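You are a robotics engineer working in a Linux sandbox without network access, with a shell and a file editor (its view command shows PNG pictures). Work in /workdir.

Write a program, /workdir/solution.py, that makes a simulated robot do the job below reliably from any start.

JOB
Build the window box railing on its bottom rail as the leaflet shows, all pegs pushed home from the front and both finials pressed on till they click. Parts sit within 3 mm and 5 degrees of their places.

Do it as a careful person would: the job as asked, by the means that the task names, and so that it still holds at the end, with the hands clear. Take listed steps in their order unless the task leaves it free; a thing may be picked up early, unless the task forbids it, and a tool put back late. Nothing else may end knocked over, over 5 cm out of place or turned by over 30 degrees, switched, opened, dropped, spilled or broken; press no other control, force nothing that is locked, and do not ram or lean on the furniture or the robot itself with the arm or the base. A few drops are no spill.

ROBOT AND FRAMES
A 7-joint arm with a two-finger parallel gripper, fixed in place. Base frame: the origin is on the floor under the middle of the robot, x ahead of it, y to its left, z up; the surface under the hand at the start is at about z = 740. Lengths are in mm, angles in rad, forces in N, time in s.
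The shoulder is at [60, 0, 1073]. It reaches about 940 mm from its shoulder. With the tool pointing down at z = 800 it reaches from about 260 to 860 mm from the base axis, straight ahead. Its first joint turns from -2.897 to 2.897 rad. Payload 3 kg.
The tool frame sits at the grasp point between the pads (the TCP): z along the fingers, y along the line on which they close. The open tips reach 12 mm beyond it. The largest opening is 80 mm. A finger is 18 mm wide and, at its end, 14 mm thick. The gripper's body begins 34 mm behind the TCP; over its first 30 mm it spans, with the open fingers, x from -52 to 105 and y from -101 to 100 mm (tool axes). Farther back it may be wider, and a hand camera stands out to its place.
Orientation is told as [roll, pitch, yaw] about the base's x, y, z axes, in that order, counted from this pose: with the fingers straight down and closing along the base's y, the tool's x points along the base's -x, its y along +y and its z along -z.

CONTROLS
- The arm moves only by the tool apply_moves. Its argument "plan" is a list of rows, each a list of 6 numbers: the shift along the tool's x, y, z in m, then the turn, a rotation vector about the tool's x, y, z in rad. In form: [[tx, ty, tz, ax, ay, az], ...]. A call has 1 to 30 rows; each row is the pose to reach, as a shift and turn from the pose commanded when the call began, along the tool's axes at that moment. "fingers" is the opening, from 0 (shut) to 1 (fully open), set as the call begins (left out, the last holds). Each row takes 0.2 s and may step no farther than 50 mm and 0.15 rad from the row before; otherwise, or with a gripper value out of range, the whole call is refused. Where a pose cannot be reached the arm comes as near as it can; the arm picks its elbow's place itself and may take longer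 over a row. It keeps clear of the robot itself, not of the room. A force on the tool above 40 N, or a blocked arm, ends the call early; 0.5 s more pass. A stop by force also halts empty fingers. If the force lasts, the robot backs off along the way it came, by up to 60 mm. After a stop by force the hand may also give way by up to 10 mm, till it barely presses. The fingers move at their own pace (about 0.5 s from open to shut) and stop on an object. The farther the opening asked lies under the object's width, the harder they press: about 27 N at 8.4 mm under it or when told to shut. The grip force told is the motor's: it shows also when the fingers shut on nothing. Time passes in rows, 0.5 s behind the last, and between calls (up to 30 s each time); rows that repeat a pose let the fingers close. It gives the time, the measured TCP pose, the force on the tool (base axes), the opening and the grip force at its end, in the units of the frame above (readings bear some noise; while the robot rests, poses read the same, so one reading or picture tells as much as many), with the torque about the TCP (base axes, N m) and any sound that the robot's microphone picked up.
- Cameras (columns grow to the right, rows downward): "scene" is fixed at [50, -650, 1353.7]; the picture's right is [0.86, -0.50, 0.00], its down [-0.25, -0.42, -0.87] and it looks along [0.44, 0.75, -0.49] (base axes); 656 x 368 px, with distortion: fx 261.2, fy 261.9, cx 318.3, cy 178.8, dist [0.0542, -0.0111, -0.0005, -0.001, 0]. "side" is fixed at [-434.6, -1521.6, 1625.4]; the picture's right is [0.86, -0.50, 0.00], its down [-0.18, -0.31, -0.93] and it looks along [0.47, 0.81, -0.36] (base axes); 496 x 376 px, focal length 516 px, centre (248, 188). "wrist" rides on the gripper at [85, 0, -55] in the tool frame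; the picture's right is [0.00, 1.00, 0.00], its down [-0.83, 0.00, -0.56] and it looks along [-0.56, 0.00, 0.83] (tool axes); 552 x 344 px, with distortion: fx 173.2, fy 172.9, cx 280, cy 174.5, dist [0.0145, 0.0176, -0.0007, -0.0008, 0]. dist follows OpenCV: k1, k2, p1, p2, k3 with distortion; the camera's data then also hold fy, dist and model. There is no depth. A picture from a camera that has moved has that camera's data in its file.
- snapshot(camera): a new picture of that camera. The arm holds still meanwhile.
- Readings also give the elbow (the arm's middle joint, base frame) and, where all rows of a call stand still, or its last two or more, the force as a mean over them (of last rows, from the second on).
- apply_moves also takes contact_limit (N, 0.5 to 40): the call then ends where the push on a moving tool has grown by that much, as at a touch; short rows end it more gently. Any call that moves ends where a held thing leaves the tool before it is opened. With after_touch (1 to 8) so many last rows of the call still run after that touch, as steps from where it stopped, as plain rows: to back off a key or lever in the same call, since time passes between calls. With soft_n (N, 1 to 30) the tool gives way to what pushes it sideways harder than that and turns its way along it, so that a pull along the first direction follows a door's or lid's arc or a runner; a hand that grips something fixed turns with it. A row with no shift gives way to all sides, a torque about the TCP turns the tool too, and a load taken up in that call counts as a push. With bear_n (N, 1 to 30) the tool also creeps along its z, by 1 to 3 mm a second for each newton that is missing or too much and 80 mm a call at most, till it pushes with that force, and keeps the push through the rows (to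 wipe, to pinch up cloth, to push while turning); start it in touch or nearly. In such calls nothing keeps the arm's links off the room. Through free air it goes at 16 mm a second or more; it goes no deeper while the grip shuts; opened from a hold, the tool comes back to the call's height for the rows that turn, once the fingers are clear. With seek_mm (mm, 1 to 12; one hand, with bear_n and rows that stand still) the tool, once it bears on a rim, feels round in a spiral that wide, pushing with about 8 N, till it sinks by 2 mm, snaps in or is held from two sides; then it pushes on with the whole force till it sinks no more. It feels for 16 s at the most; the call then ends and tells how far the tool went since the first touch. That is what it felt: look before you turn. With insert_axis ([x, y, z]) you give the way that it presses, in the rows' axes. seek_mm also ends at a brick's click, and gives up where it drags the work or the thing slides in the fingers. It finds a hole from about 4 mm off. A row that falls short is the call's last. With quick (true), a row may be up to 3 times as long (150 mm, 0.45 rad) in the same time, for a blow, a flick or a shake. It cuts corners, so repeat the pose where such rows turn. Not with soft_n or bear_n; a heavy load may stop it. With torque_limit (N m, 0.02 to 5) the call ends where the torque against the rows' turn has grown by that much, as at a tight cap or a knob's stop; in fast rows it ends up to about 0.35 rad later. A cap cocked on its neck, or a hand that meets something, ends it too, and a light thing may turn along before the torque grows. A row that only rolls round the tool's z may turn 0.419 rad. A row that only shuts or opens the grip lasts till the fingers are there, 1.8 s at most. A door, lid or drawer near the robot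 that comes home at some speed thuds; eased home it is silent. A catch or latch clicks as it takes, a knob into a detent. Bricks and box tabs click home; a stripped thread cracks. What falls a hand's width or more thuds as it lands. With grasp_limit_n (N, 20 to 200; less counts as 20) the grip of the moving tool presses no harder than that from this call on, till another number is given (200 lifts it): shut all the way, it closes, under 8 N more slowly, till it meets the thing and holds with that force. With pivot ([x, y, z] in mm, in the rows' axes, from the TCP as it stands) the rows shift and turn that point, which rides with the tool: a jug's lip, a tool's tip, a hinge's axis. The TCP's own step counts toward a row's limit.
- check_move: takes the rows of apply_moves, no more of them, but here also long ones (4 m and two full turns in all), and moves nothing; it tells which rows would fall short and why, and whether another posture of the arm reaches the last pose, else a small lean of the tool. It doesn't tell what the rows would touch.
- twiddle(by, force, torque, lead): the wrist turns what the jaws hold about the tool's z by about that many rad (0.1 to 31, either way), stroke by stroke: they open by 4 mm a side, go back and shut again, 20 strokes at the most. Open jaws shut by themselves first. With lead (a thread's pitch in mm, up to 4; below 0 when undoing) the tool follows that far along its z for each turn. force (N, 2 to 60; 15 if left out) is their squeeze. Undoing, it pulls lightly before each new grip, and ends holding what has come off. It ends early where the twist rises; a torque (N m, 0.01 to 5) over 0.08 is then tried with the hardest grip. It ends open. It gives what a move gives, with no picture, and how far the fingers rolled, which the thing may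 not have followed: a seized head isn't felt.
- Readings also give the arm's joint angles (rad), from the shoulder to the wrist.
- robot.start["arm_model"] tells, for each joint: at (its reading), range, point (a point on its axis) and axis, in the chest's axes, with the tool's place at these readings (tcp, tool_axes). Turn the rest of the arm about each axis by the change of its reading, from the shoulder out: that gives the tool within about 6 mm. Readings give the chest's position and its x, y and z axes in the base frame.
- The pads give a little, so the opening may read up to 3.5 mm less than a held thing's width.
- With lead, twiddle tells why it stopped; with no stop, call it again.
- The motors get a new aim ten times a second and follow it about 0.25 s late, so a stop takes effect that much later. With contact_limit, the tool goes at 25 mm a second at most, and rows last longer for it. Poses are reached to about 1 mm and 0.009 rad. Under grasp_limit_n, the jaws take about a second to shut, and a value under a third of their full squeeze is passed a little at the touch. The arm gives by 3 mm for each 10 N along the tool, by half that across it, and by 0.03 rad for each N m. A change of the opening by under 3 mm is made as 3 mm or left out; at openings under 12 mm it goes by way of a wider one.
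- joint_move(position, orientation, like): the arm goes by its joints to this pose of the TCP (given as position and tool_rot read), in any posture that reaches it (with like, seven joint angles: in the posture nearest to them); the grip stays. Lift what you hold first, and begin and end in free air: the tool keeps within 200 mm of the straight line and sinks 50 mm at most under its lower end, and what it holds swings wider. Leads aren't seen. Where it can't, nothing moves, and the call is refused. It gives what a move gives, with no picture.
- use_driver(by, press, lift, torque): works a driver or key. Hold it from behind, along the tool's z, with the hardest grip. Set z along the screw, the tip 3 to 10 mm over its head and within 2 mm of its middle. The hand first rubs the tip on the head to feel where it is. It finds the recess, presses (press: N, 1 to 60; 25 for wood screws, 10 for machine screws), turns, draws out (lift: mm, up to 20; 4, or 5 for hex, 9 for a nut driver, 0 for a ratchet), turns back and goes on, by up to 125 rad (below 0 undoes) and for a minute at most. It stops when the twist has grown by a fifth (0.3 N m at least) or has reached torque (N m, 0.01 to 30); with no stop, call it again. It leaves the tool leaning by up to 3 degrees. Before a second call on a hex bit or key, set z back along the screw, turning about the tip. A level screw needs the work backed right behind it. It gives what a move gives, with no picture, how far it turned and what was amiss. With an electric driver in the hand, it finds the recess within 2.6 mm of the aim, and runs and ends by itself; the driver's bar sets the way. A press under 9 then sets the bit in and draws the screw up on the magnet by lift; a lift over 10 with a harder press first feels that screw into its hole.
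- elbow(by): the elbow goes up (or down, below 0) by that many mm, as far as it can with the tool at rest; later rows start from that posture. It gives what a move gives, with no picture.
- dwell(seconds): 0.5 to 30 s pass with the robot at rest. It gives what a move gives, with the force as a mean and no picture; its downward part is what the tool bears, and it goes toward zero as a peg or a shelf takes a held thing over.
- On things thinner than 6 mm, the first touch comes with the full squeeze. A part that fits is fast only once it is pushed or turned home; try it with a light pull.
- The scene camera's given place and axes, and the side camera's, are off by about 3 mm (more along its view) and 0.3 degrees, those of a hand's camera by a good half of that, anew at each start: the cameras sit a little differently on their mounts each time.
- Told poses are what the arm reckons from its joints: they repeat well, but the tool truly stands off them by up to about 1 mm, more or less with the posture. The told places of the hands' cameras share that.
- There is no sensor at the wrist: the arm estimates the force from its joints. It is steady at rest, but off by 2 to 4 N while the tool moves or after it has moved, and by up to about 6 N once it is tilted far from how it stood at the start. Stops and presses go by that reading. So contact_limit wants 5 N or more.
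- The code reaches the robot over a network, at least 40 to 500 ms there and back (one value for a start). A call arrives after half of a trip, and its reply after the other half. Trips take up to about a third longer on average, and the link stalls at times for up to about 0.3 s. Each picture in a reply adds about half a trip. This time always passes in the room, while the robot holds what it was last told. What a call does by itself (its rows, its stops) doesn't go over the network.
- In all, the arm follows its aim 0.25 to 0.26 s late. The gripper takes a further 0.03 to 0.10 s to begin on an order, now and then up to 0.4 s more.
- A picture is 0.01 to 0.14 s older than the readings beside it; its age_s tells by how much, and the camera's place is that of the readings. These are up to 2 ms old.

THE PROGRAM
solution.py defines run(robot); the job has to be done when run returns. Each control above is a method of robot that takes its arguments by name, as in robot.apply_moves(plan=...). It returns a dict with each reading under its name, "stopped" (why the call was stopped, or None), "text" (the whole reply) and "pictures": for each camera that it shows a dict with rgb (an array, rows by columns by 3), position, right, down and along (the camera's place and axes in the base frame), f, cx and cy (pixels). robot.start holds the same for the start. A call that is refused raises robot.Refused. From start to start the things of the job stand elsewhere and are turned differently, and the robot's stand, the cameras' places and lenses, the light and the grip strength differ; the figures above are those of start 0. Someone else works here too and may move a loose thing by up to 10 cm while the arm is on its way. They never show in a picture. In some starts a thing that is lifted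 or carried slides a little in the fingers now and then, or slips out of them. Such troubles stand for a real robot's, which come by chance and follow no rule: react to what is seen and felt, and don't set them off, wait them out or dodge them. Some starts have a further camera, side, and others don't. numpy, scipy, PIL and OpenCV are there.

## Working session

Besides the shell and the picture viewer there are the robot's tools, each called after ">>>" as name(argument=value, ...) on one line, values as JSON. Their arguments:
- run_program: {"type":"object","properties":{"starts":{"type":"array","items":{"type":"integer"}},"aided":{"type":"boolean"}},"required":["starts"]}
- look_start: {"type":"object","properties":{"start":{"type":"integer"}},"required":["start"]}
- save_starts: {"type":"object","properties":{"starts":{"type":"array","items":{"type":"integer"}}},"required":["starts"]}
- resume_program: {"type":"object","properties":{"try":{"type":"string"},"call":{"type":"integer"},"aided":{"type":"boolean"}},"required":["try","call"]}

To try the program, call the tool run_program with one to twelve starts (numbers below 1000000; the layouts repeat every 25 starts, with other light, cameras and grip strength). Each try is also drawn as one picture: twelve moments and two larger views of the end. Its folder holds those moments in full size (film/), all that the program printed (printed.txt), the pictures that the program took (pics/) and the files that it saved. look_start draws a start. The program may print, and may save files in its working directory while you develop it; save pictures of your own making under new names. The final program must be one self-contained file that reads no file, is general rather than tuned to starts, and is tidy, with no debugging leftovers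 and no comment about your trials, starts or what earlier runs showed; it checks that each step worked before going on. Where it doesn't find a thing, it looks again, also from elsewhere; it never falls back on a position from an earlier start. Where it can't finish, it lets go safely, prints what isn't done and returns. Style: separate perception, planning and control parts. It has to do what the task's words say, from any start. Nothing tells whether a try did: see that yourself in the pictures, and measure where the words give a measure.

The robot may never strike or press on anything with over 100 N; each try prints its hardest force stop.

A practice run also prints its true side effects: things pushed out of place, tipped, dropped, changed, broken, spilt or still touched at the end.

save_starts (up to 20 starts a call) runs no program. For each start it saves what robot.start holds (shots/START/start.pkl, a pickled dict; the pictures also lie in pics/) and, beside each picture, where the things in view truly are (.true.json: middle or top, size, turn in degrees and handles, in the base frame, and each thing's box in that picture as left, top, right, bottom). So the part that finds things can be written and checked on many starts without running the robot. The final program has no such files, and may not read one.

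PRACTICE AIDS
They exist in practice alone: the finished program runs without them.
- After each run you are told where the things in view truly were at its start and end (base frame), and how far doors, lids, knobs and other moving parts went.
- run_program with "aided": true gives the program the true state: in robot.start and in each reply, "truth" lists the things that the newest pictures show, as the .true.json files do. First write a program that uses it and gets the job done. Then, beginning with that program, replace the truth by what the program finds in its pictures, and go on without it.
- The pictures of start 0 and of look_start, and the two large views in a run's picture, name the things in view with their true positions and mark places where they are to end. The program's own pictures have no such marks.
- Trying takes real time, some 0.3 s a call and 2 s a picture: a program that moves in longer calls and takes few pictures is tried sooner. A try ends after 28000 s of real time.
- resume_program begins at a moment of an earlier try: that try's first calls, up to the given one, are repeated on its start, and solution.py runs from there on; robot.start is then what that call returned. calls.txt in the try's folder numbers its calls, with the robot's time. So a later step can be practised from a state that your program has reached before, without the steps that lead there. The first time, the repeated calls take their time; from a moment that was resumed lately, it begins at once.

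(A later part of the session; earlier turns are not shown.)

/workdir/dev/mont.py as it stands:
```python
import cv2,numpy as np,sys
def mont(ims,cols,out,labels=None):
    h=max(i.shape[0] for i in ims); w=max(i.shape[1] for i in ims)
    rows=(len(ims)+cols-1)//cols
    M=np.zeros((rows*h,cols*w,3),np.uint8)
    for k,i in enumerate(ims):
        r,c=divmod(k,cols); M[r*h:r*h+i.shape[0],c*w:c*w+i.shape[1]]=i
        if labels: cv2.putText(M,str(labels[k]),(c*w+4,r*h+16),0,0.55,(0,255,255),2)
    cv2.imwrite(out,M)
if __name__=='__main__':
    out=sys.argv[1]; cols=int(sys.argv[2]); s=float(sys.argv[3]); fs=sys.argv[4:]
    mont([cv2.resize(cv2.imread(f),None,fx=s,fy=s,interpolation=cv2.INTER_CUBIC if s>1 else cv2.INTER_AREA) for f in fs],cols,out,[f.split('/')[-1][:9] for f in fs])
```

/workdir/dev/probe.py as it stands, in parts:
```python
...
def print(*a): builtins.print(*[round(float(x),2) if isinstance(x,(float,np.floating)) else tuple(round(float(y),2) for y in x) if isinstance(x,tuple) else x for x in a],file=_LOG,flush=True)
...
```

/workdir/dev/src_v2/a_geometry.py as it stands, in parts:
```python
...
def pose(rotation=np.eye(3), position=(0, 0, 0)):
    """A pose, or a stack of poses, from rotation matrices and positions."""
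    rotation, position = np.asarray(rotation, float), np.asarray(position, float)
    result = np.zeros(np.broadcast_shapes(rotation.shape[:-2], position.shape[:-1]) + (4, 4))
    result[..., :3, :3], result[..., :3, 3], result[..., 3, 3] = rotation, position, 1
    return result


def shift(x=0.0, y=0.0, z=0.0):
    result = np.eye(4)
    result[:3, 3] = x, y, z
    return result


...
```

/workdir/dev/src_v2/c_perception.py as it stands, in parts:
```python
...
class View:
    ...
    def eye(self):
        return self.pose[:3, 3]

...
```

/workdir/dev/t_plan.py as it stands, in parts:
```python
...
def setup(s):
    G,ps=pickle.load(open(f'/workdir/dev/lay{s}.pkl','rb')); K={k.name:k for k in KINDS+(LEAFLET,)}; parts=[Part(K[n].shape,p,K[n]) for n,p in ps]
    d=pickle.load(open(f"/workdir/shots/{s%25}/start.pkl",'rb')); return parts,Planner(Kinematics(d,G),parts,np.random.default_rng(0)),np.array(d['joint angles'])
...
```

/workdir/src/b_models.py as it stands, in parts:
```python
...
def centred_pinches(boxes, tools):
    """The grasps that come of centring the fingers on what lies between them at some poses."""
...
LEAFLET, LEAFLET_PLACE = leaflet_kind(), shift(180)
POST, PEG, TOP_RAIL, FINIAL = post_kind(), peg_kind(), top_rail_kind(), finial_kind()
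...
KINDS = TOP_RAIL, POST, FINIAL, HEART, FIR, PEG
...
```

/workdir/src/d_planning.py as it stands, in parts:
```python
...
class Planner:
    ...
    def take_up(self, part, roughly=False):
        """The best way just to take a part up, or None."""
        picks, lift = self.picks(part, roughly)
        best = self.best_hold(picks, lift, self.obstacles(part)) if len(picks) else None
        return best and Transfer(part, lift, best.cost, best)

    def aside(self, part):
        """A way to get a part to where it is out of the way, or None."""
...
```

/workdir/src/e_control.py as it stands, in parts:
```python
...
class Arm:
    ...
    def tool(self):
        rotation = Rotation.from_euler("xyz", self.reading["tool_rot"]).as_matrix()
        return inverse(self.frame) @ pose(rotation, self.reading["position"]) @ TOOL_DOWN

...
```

```bash
cd /workdir && cat src/e_control.py
```

```text
# ======================================================================================
# CONTROL
# ======================================================================================

BENCH_HEIGHT = 740.0

# Viewpoints: the point looked at, and the camera's distance, elevation and azimuth in degrees.
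SURVEY = (((-60, 310, 0), 400, 75, 0), ((-80, 100, 0), 400, 65, 70), ((-60, -260, 0), 380, 68, 75),
          ((170, -320, 0), 390, 70, 55), ((130, -320, 0), 380, 65, 0), ((-130, -300, 0), 350, 85, 0),
          ((110, -330, 0), 390, 72, -65), ((-90, -200, 0), 390, 65, -70), ((-60, 0, 0), 360, 78, 0))
CLOSE_SEARCH = (((-200, 330, 0), 290, 80, 20), ((120, 330, 0), 380, 72, 0), ((60, 120, 0), 370, 86, -70),
                ((60, -120, 0), 370, 86, 70), ((-80, 130, 20), 290, 55, 0), ((-80, -110, 20), 290, 55, 0),
                ((-200, -120, 0), 290, 88, 0), ((-70, -330, 0), 250, 60, 20), ((-160, -340, 0), 260, 75, -50),
                ((170, -340, 0), 280, 80, 25))
INSPECTION = (((-20, -170, 150), 270, 35, 20), ((-20, 0, 140), 300, 40, 0), ((-20, 170, 150), 270, 40, 15))

# Where to try when a part misses a mouth, in steps across and along the line the fingers close on.
HOPS = ((0, 0), (1, 0), (-1, 0), (0, 1), (0, -1), (2, 0), (-2, 0), (1, 1), (-1, -1), (1, -1), (-1, 1), (3, 0), (-3, 0))
TOUCH = 8.0          # the push that counts as a touch, in N
EMPTY = 3.5          # the fingers hold nothing when they shut further than this
HOME = 2.0           # a part that is found farther than this from home is pressed
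NEARLY_HOME = 2.8    # and one that is farther than this afterwards is not in place
STRAYED = 0.3        # how far a joint may be from where a route would have it
ROUNDS = 16          # how many moves and setbacks one seat may take


class Setback(Exception):
    """Something did not go as planned; the robot can look again and try anew."""


class Refusal(Setback):
    """The robot would not make a move."""


class Arm:
    """The robot's controls and readings, told in the bench's frame."""

    def __init__(self, robot):
        self.robot, self.reading = robot, robot.start
        self.frame, self.mount = np.eye(4), np.eye(4)
        self.aim = self.tool     # the pose that the arm was last told to hold
        self.clicks, self.traits = 0, []

    @property
    def tool(self):
        rotation = Rotation.from_euler("xyz", self.reading["tool_rot"]).as_matrix()
        return inverse(self.frame) @ pose(rotation, self.reading["position"]) @ TOOL_DOWN

    @property
    def joints(self):
        return np.array(self.reading["joint angles"])

    @property
    def opening(self):
        return self.reading["gripper_width"]

    @property
    def slant(self):
        """The angle from the tool's z toward its x that points most nearly down."""
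        return np.arctan2(-self.tool[2, 0], -self.tool[2, 2])

    @property
    def hindrance(self):
        return (self.reading["stopped"] or "it fell short").split(" (")[0]

    def reframe(self, frame):
        self.frame, self.aim = self.frame @ frame, inverse(frame) @ self.aim

    def command(self, control, **arguments):
        """Run a control; True if it ran to its end and no row fell short."""
        try:
            self.reading = control(**arguments)
        except self.robot.Refused as refusal:
            raise Refusal(f"a move was refused: {refusal}") from None
        self.clicks += any(sound in str(self.reading.get("heard")) for sound in ("snap", "click"))
        return not self.reading["stopped"] and "short by" not in self.reading["text"]

    def slide(self, target, step, **limits):
        """Go straight to a pose in rows of a given length; True unless something stops the tool."""
        distance, angle = apart(self.aim, target)
        count = 1 + int(max(distance / step, angle / 0.12))
        for poses in np.array_split(between(self.aim, target, np.arange(1, count + 1) / count), 1 + count // 31):
            rows = to_twist(inverse(self.aim) @ poses) * np.repeat([1e-3, 1], 3)
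            if not self.command(self.robot.apply_moves, plan=rows.tolist(), **limits):
                line = between(self.aim, poses[-1], np.linspace(0, 1, 400))
                distance, angle = apart(self.tool, line)
                self.aim = line[np.argmin(distance + 30 * angle)] if distance.min() < 4 else self.tool
                if "left the tool" in self.hindrance:
                    raise Setback("the part has slipped out")
                return False
            self.aim = poses[-1]
        return True

    def go(self, target, step=30.0):
        """Go straight through free air."""
        if not self.slide(target, step) or apart(self.tool, target)[0] > 12:
            raise Setback(f"the arm was stopped: {self.hindrance}")

    def edge_in(self, target, distance=30.0):
        """Go straight to a pose, and the last of the way so warily that a touch does no harm."""
        before, length = self.aim, apart(self.aim, target)[0]
        if length > distance + 8:
            self.go(between(before, target, 1 - distance / length), 22.0)
        for _ in range(6):
            left = apart(self.tool, target)[0]
            if self.slide(target, 5.0, contact_limit=1.5 * TOUCH):
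                return
            if left - apart(self.tool, target)[0] < 1:
                break
        self.go(between(self.aim, before, 0.5), 8.0)
        raise Setback("something is in the way")

    def line_up(self, target):
        """Go to a pose, and make up for it if the arm sags or has drifted."""
        self.go(target, 12.0)
        if apart(self.tool, target)[0] > 1.0:
            self.go(moved(self.aim, (target - self.tool)[:3, 3] * 0.8))

    def feel(self, target, way, force, beyond=0.0):
        """Go along a way till level with a pose, or till a push bars it; gives how far short the tool stops.

        The force is only an estimate from the joints, so only a push that lasts counts.
        """
        short = (target - self.tool)[:3, 3] @ way
        end = moved(self.aim, (short + beyond) * way)
        for attempt in range(8):
            arrived = self.slide(end, 3.0, contact_limit=force)
            before, short = short, (target - self.tool)[:3, 3] @ way
            if arrived or short < 0.3 or (attempt and before - short < 0.8):
                break
        return short

    def swing(self, tool, joints):
        """Go by the joints to a posture."""
        told = self.frame @ tool
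        orientation = Rotation.from_matrix((told @ TOOL_DOWN)[:3, :3]).as_euler("xyz")
        arrived = self.command(self.robot.joint_move, position=told[:3, 3].tolist(),
                               orientation=orientation.tolist(), like=joints.tolist())
        self.aim = tool if arrived else self.tool
        if not arrived:
            raise Setback(f"the arm was stopped: {self.hindrance}")

    def set_fingers(self, opening):
        self.command(self.robot.apply_moves, plan=[[0.0] * 6], fingers=float(np.clip(opening / WIDEST, 0, 1)))

    def view_of(self, picture):
        self.traits.append(camera_traits(picture["rgb"]))
        hand = [Body(HAND_BODY, self.tool)] + [Body(FINGER, jaw) for jaw in jaws(self.tool, self.opening)]
        view = View(picture, hand, np.median(self.traits[:12], 0))
        view.pose = inverse(self.frame) @ view.pose @ self.mount
        return view

    def look(self):
        return self.view_of(self.robot.snapshot(camera="wrist")["pictures"]["wrist"])


class Builder:
    """Carries out the leaflet's steps, checking each one."""

    def __init__(self, robot):
        self.arm = Arm(robot)
        self.random = np.random.default_rng(1)
        self.scene = Scene(self.random)
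        self.planner = None
        self.held, self.grip = None, None   # the part in the fingers, and its pose in the tool's frame
        self.width, self.slant = 0.0, 0.0   # its width there, and the tool's slant when it was last seen
        self.filled = {}          # the part that is home in each seat
        self.pressed = set()      # the seats whose parts have been pressed home
        self.disputed = []        # places where a close view did not show what the survey had found
        self.close_views = []     # such views, for the next survey

    # ---- getting about

    def move_frame(self, bench, views=()):
        """Adopt a better pose of the bench, given in the present frame."""
        self.arm.reframe(bench)
        for view in views:
            view.reframe(bench)
        self.planner = Planner(Kinematics(self.arm.robot.start, self.arm.frame), self.scene.parts, self.random)

    def travel(self, tool, joints):
        """Take the hand, with what it holds, clear of everything to a pose in a posture near the one given."""
        arm, planner = self.arm, self.planner
        if not planner.in_line(arm.joints, tool, joints):
            for stride, detours in ((0.8, 0), (0.8, 0), (0.8, 6), (0.55, 6), (0.55, 12), (0.4, 12)):
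                goal = planner.posture(tool, joints)
                postures = planner.route(arm.joints, goal, arm.opening, self.held, self.grip, stride, detours)
                if postures is not None and self.follow(postures):
                    break
            else:
                raise Setback("there is no free way for the arm")
        if self.held:
            arm.edge_in(tool)
        else:
            arm.go(tool, 22.0)

    def follow(self, postures):
        """Go along a route; False if the robot refuses a part of it, or takes another posture on the way."""
        frames = self.planner.arm.forward(postures)
        if apart(self.arm.tool, frames[0])[0] > 5:
            self.arm.go(frames[0])
        try:
            for before, posture, frame in zip(postures, postures[1:], frames[1:]):
                if abs(self.arm.joints - before).max() > STRAYED:
                    return False
                self.arm.swing(frame, posture)
        except Refusal:
            return False
        return True

    # ---- looking

    def views_from(self, viewpoints):
        """Pictures from those of some viewpoints that the empty hand can get to."""
        views = []
        for spot in viewpoints:
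            if vantage := self.planner.vantage(*spot, self.arm.joints):
                with suppress(Setback):
                    self.travel(vantage.tool, vantage.joints)
                    if self.arm.opening < WIDEST - 5:
                        self.arm.set_fingers(WIDEST)
                    views.append(self.arm.look())
        if not views:
            raise Setback("the camera cannot get a view")
        return views

    def find_bench(self):
        """Find the bench, calibrate the wrist camera on it and find the things on it."""
        pictures = self.arm.robot.start["pictures"]
        first, views = [self.arm.view_of(pictures["wrist"]), View(pictures["scene"])], []
        for _ in range(3):
            self.move_frame(locate_bench(first + views[::4], BENCH_HEIGHT, self.random)[0])
            views = self.views_from(SURVEY)
            found, _ = Backdrop(views, []).best_poses(np.eye(4)[None], *bench_pattern(FIXED, 600, 12, self.random),
                                                      np.array([60, 60, 0, 0, 0, 0.12]), self.random)
            self.move_frame(found[0], views)
            bench, self.arm.mount, match = calibrate(views, FIXED)
            self.move_frame(bench)
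            if match > 0.55:
                return self.take_stock(views)
            for view in views:
                view.reframe(inverse(self.arm.frame))
            self.move_frame(inverse(self.arm.frame))
            self.arm.mount = np.eye(4)
        raise Setback("the bottom rail is not found")

    def take_stock(self, views):
        """Find all the parts in some views of the whole bench, and look more closely for any that are not seen."""
        self.scene.update(views)
        if any(map(self.scene.missing, KINDS)):
            self.scene.update(views + self.views_from(CLOSE_SEARCH))
        for seat, part in list(self.filled.items()):
            if part not in self.scene.parts:
                del self.filled[seat]

    def survey(self):
        close_views, self.close_views = self.close_views, []
        self.take_stock(self.views_from(SURVEY) + close_views)

    def check(self, part):
        """See where a part is: from where the hand stands or, failing that, from two more sides."""
        if not self.scene.confirm(part, [self.arm.look()], widely=False):
            spots = [(part.pose[:3, 3], 210, 55, azimuth) for azimuth in (-30, 30)]
            if not self.scene.confirm(part, self.views_from(spots)):
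                self.scene.parts.remove(part)
                raise Setback(f"the {part.kind.name} is not where it should be")

    def recheck(self, part):
        """Look at a part just before taking it; one that a second survey found at the same place is trusted."""
        view, spot = self.arm.look(), part.pose[:3, 3]
        if self.scene.confirm(part, [view]):
            if part.kind is POST:
                self.scene.tell_ends(part, view)
        elif all(np.linalg.norm(spot - other) > 4 for other in self.disputed):
            self.disputed.append(spot)
            self.close_views = [view]
            self.scene.parts.remove(part)
            raise Setback(f"the {part.kind.name} is not where it was")

    # ---- handling

    def pick(self, transfer):
        """Take a part up; False if it lies otherwise than was planned for."""
        arm, part, hold, planned = self.arm, transfer.part, transfer.pick, transfer.part.pose
        grasp = inverse(planned) @ hold.tool
        arm.set_fingers(self.planner.opening(hold.tool, hold.width, part))
        self.travel(hold.tool @ shift(z=-STAND_OFF), hold.joints)
        self.recheck(part)
        distance, angle = apart(planned, part.pose)
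        if distance > 4 or angle > 0.1:
            return False
        tool = part.pose @ grasp
        arm.line_up(tool @ shift(z=-26))
        if arm.feel(tool, tool[:3, 2], TOUCH) > 2.5:
            self.let_go(arm.opening)
            raise Setback(f"the fingers met something at the {part.kind.name}")
        arm.set_fingers(0)
        if -4 < arm.opening - hold.width < 2:
            grasp = grasp @ from_twist(to_twist(inverse(tool) @ arm.tool) * [1, 0, 1, 0, 1, 0])
        elif transfer.seat is None and 6 < arm.opening < hold.width:
            grasp = settled_grasp(part.kind, grasp, arm.opening)
        else:
            self.let_go(max(hold.width, arm.opening) + 8)
            raise Setback(f"the fingers missed the {part.kind.name}")
        self.held, self.grip, self.width, self.slant = part, inverse(grasp), arm.opening + PAD_GIVE, arm.slant
        arm.go(moved(arm.aim, transfer.lift), 8.0)
        return True

    def let_go(self, opening):
        """Open the fingers and draw them back."""
        self.arm.set_fingers(opening)
        self.held = None
        self.arm.go(self.arm.aim @ shift(z=-STAND_OFF), 10.0)

    def check_grip(self):
        """See whether the held part has slid in the fingers, and if so raise it again; True if it has not."""
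        arm, part, narrowing = self.arm, self.held, self.width - PAD_GIVE - self.arm.opening
        if arm.opening < EMPTY:
            raise Setback(f"the {part.kind.name} has slipped out")
        slants = np.linspace(arm.slant, self.slant, 1 + int(abs(arm.slant - self.slant) / 0.25))
        part.pose = believed = arm.tool @ self.grip
        self.scene.in_hand(part, arm.tool, arm.look(), slants, suspect=narrowing > 0.45)
        self.grip, self.slant = inverse(arm.tool) @ part.pose, arm.slant
        if abs(narrowing) > 3:
            self.width = arm.opening + PAD_GIVE
            if part.pose is believed:
                raise Setback(f"the {part.kind.name} has shifted in the fingers")
        if part.pose is not believed:
            print(f"The {part.kind.name} has slid in the fingers; allowing for it.")
            arm.go(moved(arm.aim, max((believed - part.pose)[2, 3], 0.0) * Z), 8.0)
        return part.pose is believed

    def bring(self, seat, joints):
        """Carry the held part to the mouth of a seat; gives the pose that the part is to be let go at."""
        for _ in range(3):
            put = self.planner.put(self.held, self.grip, self.width, seat, joints)
            if put is None:
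                break
            goal, joints = put.tool @ self.grip, put.joints
            self.travel(moved(put.tool, seat.travel), put.joints)
            if not seat.depth or self.check_grip():
                return goal
        raise Setback(f"the {self.held.kind.name} cannot be put in with this grip")

    def insert(self, seat, goal):
        """Feel for a seat's mouth with the held part and push it in; gives how far short of the goal it stops."""
        arm, stroke, beyond = self.arm, seat.depth - seat.short, 0.0 if seat.short else 3.0
        across, back = unit(cross(arm.tool[:3, 1], seat.way)), seat.travel
        for hop in seat.catch * np.array(HOPS[:seat.tries]) @ [across, cross(seat.way, across)]:
            tool = moved(goal, hop) @ inverse(self.grip)
            arm.line_up(moved(tool, back))
            short = arm.feel(tool, seat.way, TOUCH, beyond)
            if 1.5 < short < stroke - 2.5:
                short = arm.feel(tool, seat.way, seat.force, beyond)
            if short < max(5.0, 0.5 * stroke):
                return max(short, 0.0)
            back = -(max(short, stroke) + 6) * seat.way
            arm.go(moved(arm.aim, back + short * seat.way), 8.0)
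        raise Setback(f"the {self.held.kind.name} does not go in")

    def put(self, seat, joints):
        """Put the held part in a seat or on the bench, and see that it stays."""
        arm, part = self.arm, self.held
        goal, clicks = self.bring(seat, joints), arm.clicks
        if seat.depth:
            part.pose = moved(goal, -self.insert(seat, goal) * seat.way)
        else:
            arm.feel(goal @ inverse(self.grip), seat.way, TOUCH, 25.0)
            part.pose = moved(arm.tool @ self.grip, (goal - arm.tool @ self.grip)[2, 3] * Z)
        self.pressed.discard(seat)
        if seat.clicks and arm.clicks > clicks:
            self.pressed.add(seat)
        self.let_go(self.planner.opening(arm.tool, self.width, part))
        self.check(part)

    def set_down(self):
        """Put the held part on a free spot."""
        plan = self.planner.set_down(self.held, self.grip, self.width, self.arm.joints)
        if plan is None:
            raise Setback(f"there is no place for the {self.held.kind.name}")
        try:
            self.put(plan[0], plan[1].joints)
        except Setback:
            self.planner.shunned.append(plan[1].tool)
            raise

    def transfer(self, transfer):
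        """Take a part to its next place; a grasp that leads to a setback is shunned from then on."""
        hold = transfer.pick
        try:
            if self.pick(transfer):
                hold = transfer.put or hold
                self.check_grip()
                if transfer.seat:
                    self.put(transfer.seat, hold.joints)
                else:
                    self.set_down()
        except Setback:
            self.planner.shunned.append(hold.tool)
            raise

    def drag(self, drag):
        """Push a part over the bench with the shut fingertips, or bear on it and draw it."""
        arm, part, tool = self.arm, drag.part, drag.touch.tool
        self.planner.shunned.append(tool)
        arm.set_fingers(0)
        self.travel(tool @ shift(z=-STAND_OFF), drag.touch.joints)
        arm.line_up(tool @ shift(z=-26))
        if arm.feel(tool, tool[:3, 2], TOUCH, 3.0 * drag.bearing) < 5:
            arm.slide(moved(arm.aim, -1.5 * drag.bearing * Z), 3.0)
            arm.slide(moved(arm.aim, drag.stroke), 4.0, contact_limit=20.0)
            part.pose = moved(part.pose, (arm.tool - tool)[:3, 3] * [1, 1, 0])
        arm.go(arm.aim @ shift(z=-25), 8.0)
        views = self.views_from(SURVEY)
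        self.scene.parts.remove(part)
        self.take_stock(views)

    def press(self, part, seat, forces):
        """Press a part with the shut fingertips, ever harder, till it clicks or is home and yields no more."""
        arm, gap = self.arm, max(seat.misfit(part)[0], 0.0)
        home = Seat(moved(seat.pose, (part.pose - seat.pose)[:3, 3] + gap * seat.way), seat.way, hover=8.0)
        hold = self.planner.press(part, home, gap, arm.joints)
        if hold is None:
            raise Setback(f"the {part.kind.name} cannot be pressed")
        start, clicks = moved(hold.tool, -(gap + home.hover) * seat.way), arm.clicks
        arm.set_fingers(0)
        self.travel(start @ shift(z=-20), hold.joints)
        arm.line_up(start)
        short = gap + home.hover
        end = moved(arm.aim, (short + 20) * seat.way)
        for force in forces:
            arm.slide(end, 2.0, contact_limit=force)
            before, short = short, (hold.tool - arm.tool)[:3, 3] @ seat.way
            if (arm.clicks > clicks) if seat.clicks else (before - short < 2.2 and short < 2.5):
                break
        part.pose = moved(part.pose, (gap - max(short, 0.0)) * seat.way)
        if arm.clicks > clicks or not seat.clicks:
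            self.pressed.add(seat)
        arm.go(start, 8.0)
        arm.go(start @ shift(z=-STAND_OFF), 15.0)
        arm.set_fingers(40)
        self.check(part)

    def free_hand(self):
        """Set down whatever the fingers still hold; True if they are empty then."""
        for _ in range(5):
            with suppress(Setback):
                if self.held:
                    self.arm.set_fingers(0)
                if self.held and self.arm.opening < EMPTY:
                    self.scene.parts.remove(self.held)
                    self.held = None
                if self.held:
                    self.set_down()
        return not self.held

    # ---- the job

    def advance(self, kind, seat, round_number):
        """Do the next thing toward filling a seat."""
        part = next((part for part in self.scene.parts if part.kind is kind and seat.holds(part)), None)
        if part is None:
            move = self.planner.next_move(kind, seat, round_number < ROUNDS / 2)
            if move is None:
                raise Setback(f"no {kind.name} can be brought in")
            return self.drag(move) if isinstance(move, Drag) else self.transfer(move)
        if seat.presses and seat not in self.pressed:
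            return self.press(part, seat, seat.presses)
        if seat.misfit(part)[0] > HOME:
            self.press(part, seat, seat.presses or (15, 25))
        if seat.misfit(part)[0] < NEARLY_HOME:
            part.built, self.filled[seat] = True, part

    def inspect(self):
        """Look over what has been built, and open the seats again whose parts are not home."""
        views = self.views_from(INSPECTION)
        for seat, part in list(self.filled.items()):
            if self.scene.doubts(part, views) or (self.scene.confirm(part, views, doubt=1.0)
                                                  and seat.misfit(part)[0] > NEARLY_HOME):
                part.built = False
                del self.filled[seat]

    def open_seats(self):
        return [(name, kind, seat) for name, kind, seats in STEPS for seat in seats if seat not in self.filled]

    def build(self):
        self.find_bench()
        rounds = Counter()
        while self.open_seats():
            name, kind, seat = self.open_seats()[0]
            rounds[seat] += 1
            if rounds[seat] > ROUNDS:
                raise Setback(f"a {kind.name} could not be put in its place")
            try:
                self.advance(kind, seat, rounds[seat])
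                if not self.open_seats():
                    self.inspect()
            except Setback as setback:
                print(f"At the {name}, {setback}; trying anew.")
                holding = self.held
                if not self.free_hand():
                    raise
                with suppress(Setback):
                    if holding not in self.scene.parts:
                        self.survey()

    def leave(self):
        """Let go safely, take the hand clear, and tell what is not done."""
        with suppress(Setback):
            if not self.free_hand():
                self.arm.feel(moved(self.arm.aim, -self.arm.aim[2, 3] * Z), -Z, TOUCH)
                self.let_go(self.width + 10)
            if self.planner:
                self.views_from(SURVEY[-1:])
        undone = Counter(name for name, _, _ in self.open_seats())
        print("Not done:", ", ".join(f"{name} ({count} not in place)" for name, count in undone.items()))


def run(robot):
    builder = Builder(robot)
    try:
        builder.build()
    except Exception as trouble:
        print(f"Giving up: {trouble}.")
        builder.leave()
    else:
        print("The railing is built.")
```

```bash
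cd /workdir && grep -n "def centred_pinches" -B3 -A45 src/b_models.py; cat dev/t_mc.py; cat dev/build.py; cat dev/lg.sh
```

```text
181-    return grasps[(cover > 0.13) & (hand_clearance(grasps.tool, grasps.width + 6, boxes) > 2.2)]
182-
183-
184:def centred_pinches(boxes, tools):
185-    """The grasps that come of centring the fingers on what lies between them at some poses."""
186-    across, pad = np.arange(-36, 37.0), np.mgrid[-9.5:10:4.75, 0:1, -8:13:5].reshape(3, -1).T
187-    points = (pad[:, None] + np.outer(across, Y)).reshape(-1, 3)
188-    inside = boxes.contain(points @ tools[:, :3, :3].transpose(0, 2, 1) + tools[:, None, :3, 3])
189-    inside = inside.reshape(len(tools), len(pad), len(across))
190-    low, high = across[inside.any(1).argmax(1)], -across[inside.any(1)[:, ::-1].argmax(1)]
191-    grasps = Grasps(tools @ pose(position=np.outer((low + high) / 2, Y)), high - low + 1, 1 - inside.any(2).mean(1))
192-    grasps = grasps[(grasps.cost < 0.95) & (grasps.width < 62)]
193-    return grasps[hand_clearance(grasps.tool, grasps.width + 6, boxes) > 1.5]
194-
195-
196-def presses_from_above(*points):
197-    """The shut fingertips set flat on some points."""
198-    tools = np.array([shift(*point) @ spin @ TOOL_DOWN @ shift(z=-FINGER_TIP)
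199-                      for point in points for spin in turns_about(Z, 8)])
200-    return Grasps(tools, np.zeros(len(tools)), np.zeros(len(tools)))
201-
202-
203-def touching(tools, point, way):
204-    """Tool poses shifted till the edge or corner of the shut fingertips that is foremost along a way is at a point."""
205-    corners = rectangle(9, 14, FINGER_TIP) @ tools[:, :3, :3].transpose(0, 2, 1)
206-    ahead = (corners @ way)[..., None]
207-    foremost = ahead > ahead.max(1, keepdims=True) - 0.5
208-    return pose(tools[:, :3, :3], point - (corners * foremost).sum(1) / foremost.sum(1))
209-
210-
211-def presses_on_head():
212-    """The shut fingertips set at a slant against a peg's head."""
213-    tilts = np.arange(10, 51, 10) * DEG
214-    tools = (turn(np.outer(-tilts, Y))[:, None] @ turns_about(Z, 16) @ TOOL_DOWN).reshape(-1, 4, 4)
215-    costs = np.repeat(abs(tilts - 0.5), 16) + 1.2 * abs(tools[:, 0, 1])
216-    return Grasps(touching(tools, (-30, 0, -1.5), X), np.zeros(len(tools)), costs)
217-
218-
219-def fingertip_attitudes():
220-    tilts = turn(np.outer(np.arange(5, 66, 15), DEG * Y))
221-    return (turns_about(Z, 24)[:, None, None] @ tilts[:, None] @ turns_about(Z, 4) @ TOOL_DOWN).reshape(-1, 4, 4)
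222-
223-
224-def touches_from_above(points):
225-    """An edge of the shut fingertips set on some points, from all sides."""
226-    tools = np.concatenate([touching(fingertip_attitudes(), point, -Z) for point in points])
227-    return Grasps(tools, np.zeros(len(tools)), np.zeros(len(tools)))
228-
229-
from t_plan import *
# where can a dropped part be recovered?  usage: t_mc.py layout kind nbuilt count
s,kn,nb,N=int(sys.argv[1]),sys.argv[2],int(sys.argv[3]),int(sys.argv[4])
parts,P,q=setup(s); kind={k.name.split()[0]:k for k in KINDS}[kn]
seats=[(k,x) for _,k,ss in STEPS for x in ss]
for k,x in seats[:nb]:
    p=next(p for p in parts if p.kind is k and not p.built); p.pose=x.pose; p.built=True
a=next(p for p in parts if p.kind is kind and not p.built); target=next(x for k,x in seats[nb:] if k is kind)
r=np.random.default_rng(5); ob=P.obstacles(a)[1:]
rests=np.array(kind.rests[:2] if kind in(POST,FINIAL) else kind.rests[:1])
poses=random_yaws(r,40000)@rests[r.integers(len(rests),size=40000)]
poses[:,:2,3]=target.pose[:2,3]+r.normal(0,80 if kind in (POST,HEART,FIR) else 60,(40000,2)); poses[:,2,3]=-(poses[:,2,:3]@kind.shape.vertices.T).min(1)
poses=poses[P.room(a,poses,ob,10.)>0][:N]
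C=Counter(); t=time.time()
for T in poses:
    a.pose=T
    w='pick' if P.take_up(a) else 'rough' if P.take_up(a,True) else 'drag' if P.drag(a) else 'NONE'
    C[w]+=1
    ax=T[:3,np.ptp(kind.shape.vertices,axis=0).argmax()]
    if w[0]=='N': print(f'({ii(T[:2,3])}/{int(np.degrees(np.arctan2(ax[1],ax[0])))%180})',end=' ')
print(s,kn,nb,dict(C),round(time.time()-t))
import sys,glob
s=''.join(open(f).read() for f in sorted(glob.glob('/workdir/src/*.py')))
mode=sys.argv[1] if len(sys.argv)>1 else 'dev'
if mode!='final':
    s="import os\nos.environ['OMP_NUM_THREADS']=os.environ['OPENBLAS_NUM_THREADS']='1'\n"+s+open('/workdir/dev/probe.py').read()
    s+={'dev':'def MAIN(b): pass\n','survey':'def MAIN(b): b.build=b.find_bench\n'}.get(mode) or open(mode).read()
open('/workdir/solution.py','w').write(s.rstrip('\n')+'\n')
#!/bin/bash
# brief log: only notable lines
for r in "$@"; do echo "== $r"; grep -v '^  ' /workdir/runs/$r/log.txt | awk '/^move/{m=$0; next} {if(m!=""){print m; m=""} print}' | cut -c1-${W:-170} | sed 's/^UPDATE.*missing/UPDATE missing/' ; done
```

```bash
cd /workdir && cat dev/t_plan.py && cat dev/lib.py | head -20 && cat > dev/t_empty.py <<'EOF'
from t_plan import *
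parts,P,q=setup(0)
for kind in KINDS:
    if kind is LEAFLET: continue
    g=centred_pinches(kind.boxes,np.zeros((0,4,4)))
    print(kind.name,len(g),g.tool.shape)
a=next(p for p in parts if p.kind is PEG)
a.pose=shift(0,0,8)@a.pose@np.eye(4); a.pose[:3,3]=(0,0,8)
print(P.take_up(a,True)); print(P.aside(a))
a.pose[:3,3]=(0,0,-700)
print(P.take_up(a,True)); print(P.aside(a))
for kind in KINDS:
    if kind is LEAFLET: continue
    a=next(p for p in parts if p.kind is kind)
    t=time.time(); r=P.take_up(a,True); print(kind.name, r and r.cost, round(time.time()-t,1))
EOF
cd dev && python t_empty.py
```

```text
import os; os.environ['OMP_NUM_THREADS']='1'
from lib import *
from S import *
import time
def tilt(T): return int(np.degrees(np.arccos(-T[2,2])))
def setup(s):
    G,ps=pickle.load(open(f'/workdir/dev/lay{s}.pkl','rb')); K={k.name:k for k in KINDS+(LEAFLET,)}; parts=[Part(K[n].shape,p,K[n]) for n,p in ps]
    d=pickle.load(open(f"/workdir/shots/{s%25}/start.pkl",'rb')); return parts,Planner(Kinematics(d,G),parts,np.random.default_rng(0)),np.array(d['joint angles'])
ii=lambda v:','.join(str(int(round(x))) for x in v)
RT=[]; V=os.environ.get('V')
if __name__=='__main__':
 for s in map(int,sys.argv[1:]):
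    parts,P,q=setup(s); o=f'== {s}'; t0=time.time()
    for name,kind,seats in STEPS:
      for seat in seats:
        for it in range(6):
            t=time.time(); x=P.next_move(kind,seat)
            if isinstance(x,Drag): o+=f"\n  DRAG {x.part.kind.name} {ii(x.part.pose[:3,3])} by {ii(x.stroke)}"; x.part.pose=moved(x.part.pose,x.stroke); continue
            if not x: o+=f'\n  FAIL {name} {[(ii(p.pose[:3,3]),len(P.picks(p)[0])) for p in parts if p.kind is kind and not p.built]}'; break
            g=Grasps(inverse(x.part.pose)@x.pick.tool,x.pick.width,0); back=shift(z=-STAND_OFF)
            if x.seat is None:
                o+=f'\n  rough {x.part.kind.name} w{g.width} tilt {tilt(x.pick.tool)}'; g.tool=settled_grasp(x.part.kind,g.tool,15.3 if x.part.kind is PEG else g.width-1); x.seat,x.put=P.set_down(x.part,inverse(g.tool),g.width,x.pick.joints)
                if x.part.kind is POST: x.seat=P.stations(x.part,5,True)[0]
            a=P.arm.solve(np.array([x.pick.tool@back,moved(x.pick.tool,x.lift),moved(x.put.tool,x.seat.travel),x.put.tool@back]),np.array([x.pick.joints]*2+[x.put.joints]*2),8)[0]
            t1=time.time(); r0=P.route(q,a[0],g.width+8); r=P.route(a[1],a[2],g.width,x.part,inverse(g.tool)); RT.append((time.time()-t1,len(r0) if r0 is not None else 0,len(r) if r is not None else 0)); V and r is not None and print(x.part.kind.name,ii(P.arm.forward(a[1])[:3,3]),'|',[ii(f[:3,3]) for f in P.arm.forward(r)],'|',ii(P.arm.forward(a[2])[:3,3]),round(RT[-1][0],1),len(r0)); q=a[3]; bad=['to']*(r0 is None)+['carry']*(r is None)
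            was=x.part.pose; x.part.pose=x.seat.backed(x.seat.short)
            if x.seat is seat and seat.presses:
                h=P.press(x.part,seat,seat.short,q)
                if not h: bad.append('press')
                else:
                    T=moved(h.tool,-(seat.short+seat.hover)*seat.way); qq=P.posture(T,h.joints)
                    if P.route(q,qq,0) is None: bad.append('topress')
                    q=P.posture(T@back,qq)
            if x.cost>5.5 or bad or x.seat is not seat or time.time()-t>8: o+=f"\n  {x.part.kind.name} {ii(was[:3,3])} > {ii(x.seat.pose[:3,3])} c{x.cost:.1f} tilt {tilt(x.pick.tool)},{tilt(x.put.tool)} {time.time()-t:.0f}s {'BAD '+str(bad) if bad else ''}"
            x.part.pose=x.seat.pose
            if x.seat is seat: x.part.built=True; break
    print(o,'| total',round(time.time()-t0),'route mean/max',np.mean(RT,0),np.max(RT,0),flush=True); RT=[]
import glob,pickle,sys,types,numpy as np,cv2
sys.path.insert(0,'/workdir/dev')
from mont import mont
S=types.ModuleType('S'); sys.modules['S']=S
for f in sorted(glob.glob('/workdir/src/*.py')): exec(compile(open(f).read(),f,'exec'),S.__dict__)
np.set_printoptions(precision=2,suppress=True,linewidth=170)
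def toolpose(r): return S.pose(S.Rotation.from_euler('xyz',r['tool_rot']).as_matrix()@np.diag([-1.,1,-1]),r['position'])
def overlay(view,bodies,s=3,only=None,crop=None):
    im=cv2.resize(view.rgb[:,:,::-1].astype(np.uint8),None,fx=s,fy=s,interpolation=cv2.INTER_CUBIC)
    for b in (only or bodies):
        e=S.visible_edges(view,b,bodies)
        for p,k in zip(e['pixels'],e['kind']): cv2.circle(im,tuple(np.int32(np.round((p+.5)*s-.5))),1,[(255,255,0),(255,0,255),(0,255,255)][k],-1)
    if crop is not None:
        c=np.int32((view.project(np.array(crop[0],float))[0]+.5)*s); w,h=crop[1:]
        im=cv2.getRectSubPix(im,(w,h),(float(np.clip(c[0],0,im.shape[1]-1)),float(np.clip(c[1],0,im.shape[0]-1))))
    return im[::-1,::-1].copy() if view.hand else im
def hand(r):
    T=toolpose(r); w=r['gripper_width']; return [S.Body(S.HAND_BODY,T),S.Body(S.FINGER,T@S.shift(y=w/2)),S.Body(S.FINGER,T@S.HALF_TURN@S.shift(y=w/2))]
top rail 0 (0, 4, 4)
post 0 (0, 4, 4)
finial 0 (0, 4, 4)
heart board 0 (0, 4, 4)
fir board 0 (0, 4, 4)
peg 0 (0, 4, 4)
None
None
None
None
top rail 0.05152244704232389 0.5
post 0.4350224841254138 0.7
finial 0.2036949091337851 0.7
heart board 0.04803985373329736 0.7
fir board 0.046902700467825714 0.5
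peg None 0.2
```

```bash
cd /workdir && python dev/build.py dev && ls runs | tail -5; df -h /workdir | tail -1
```

```text
034_start339
034_start341
034_start344
034_start347
035_start339
/dev/vda        252G  3.5G   78G   5% /
```

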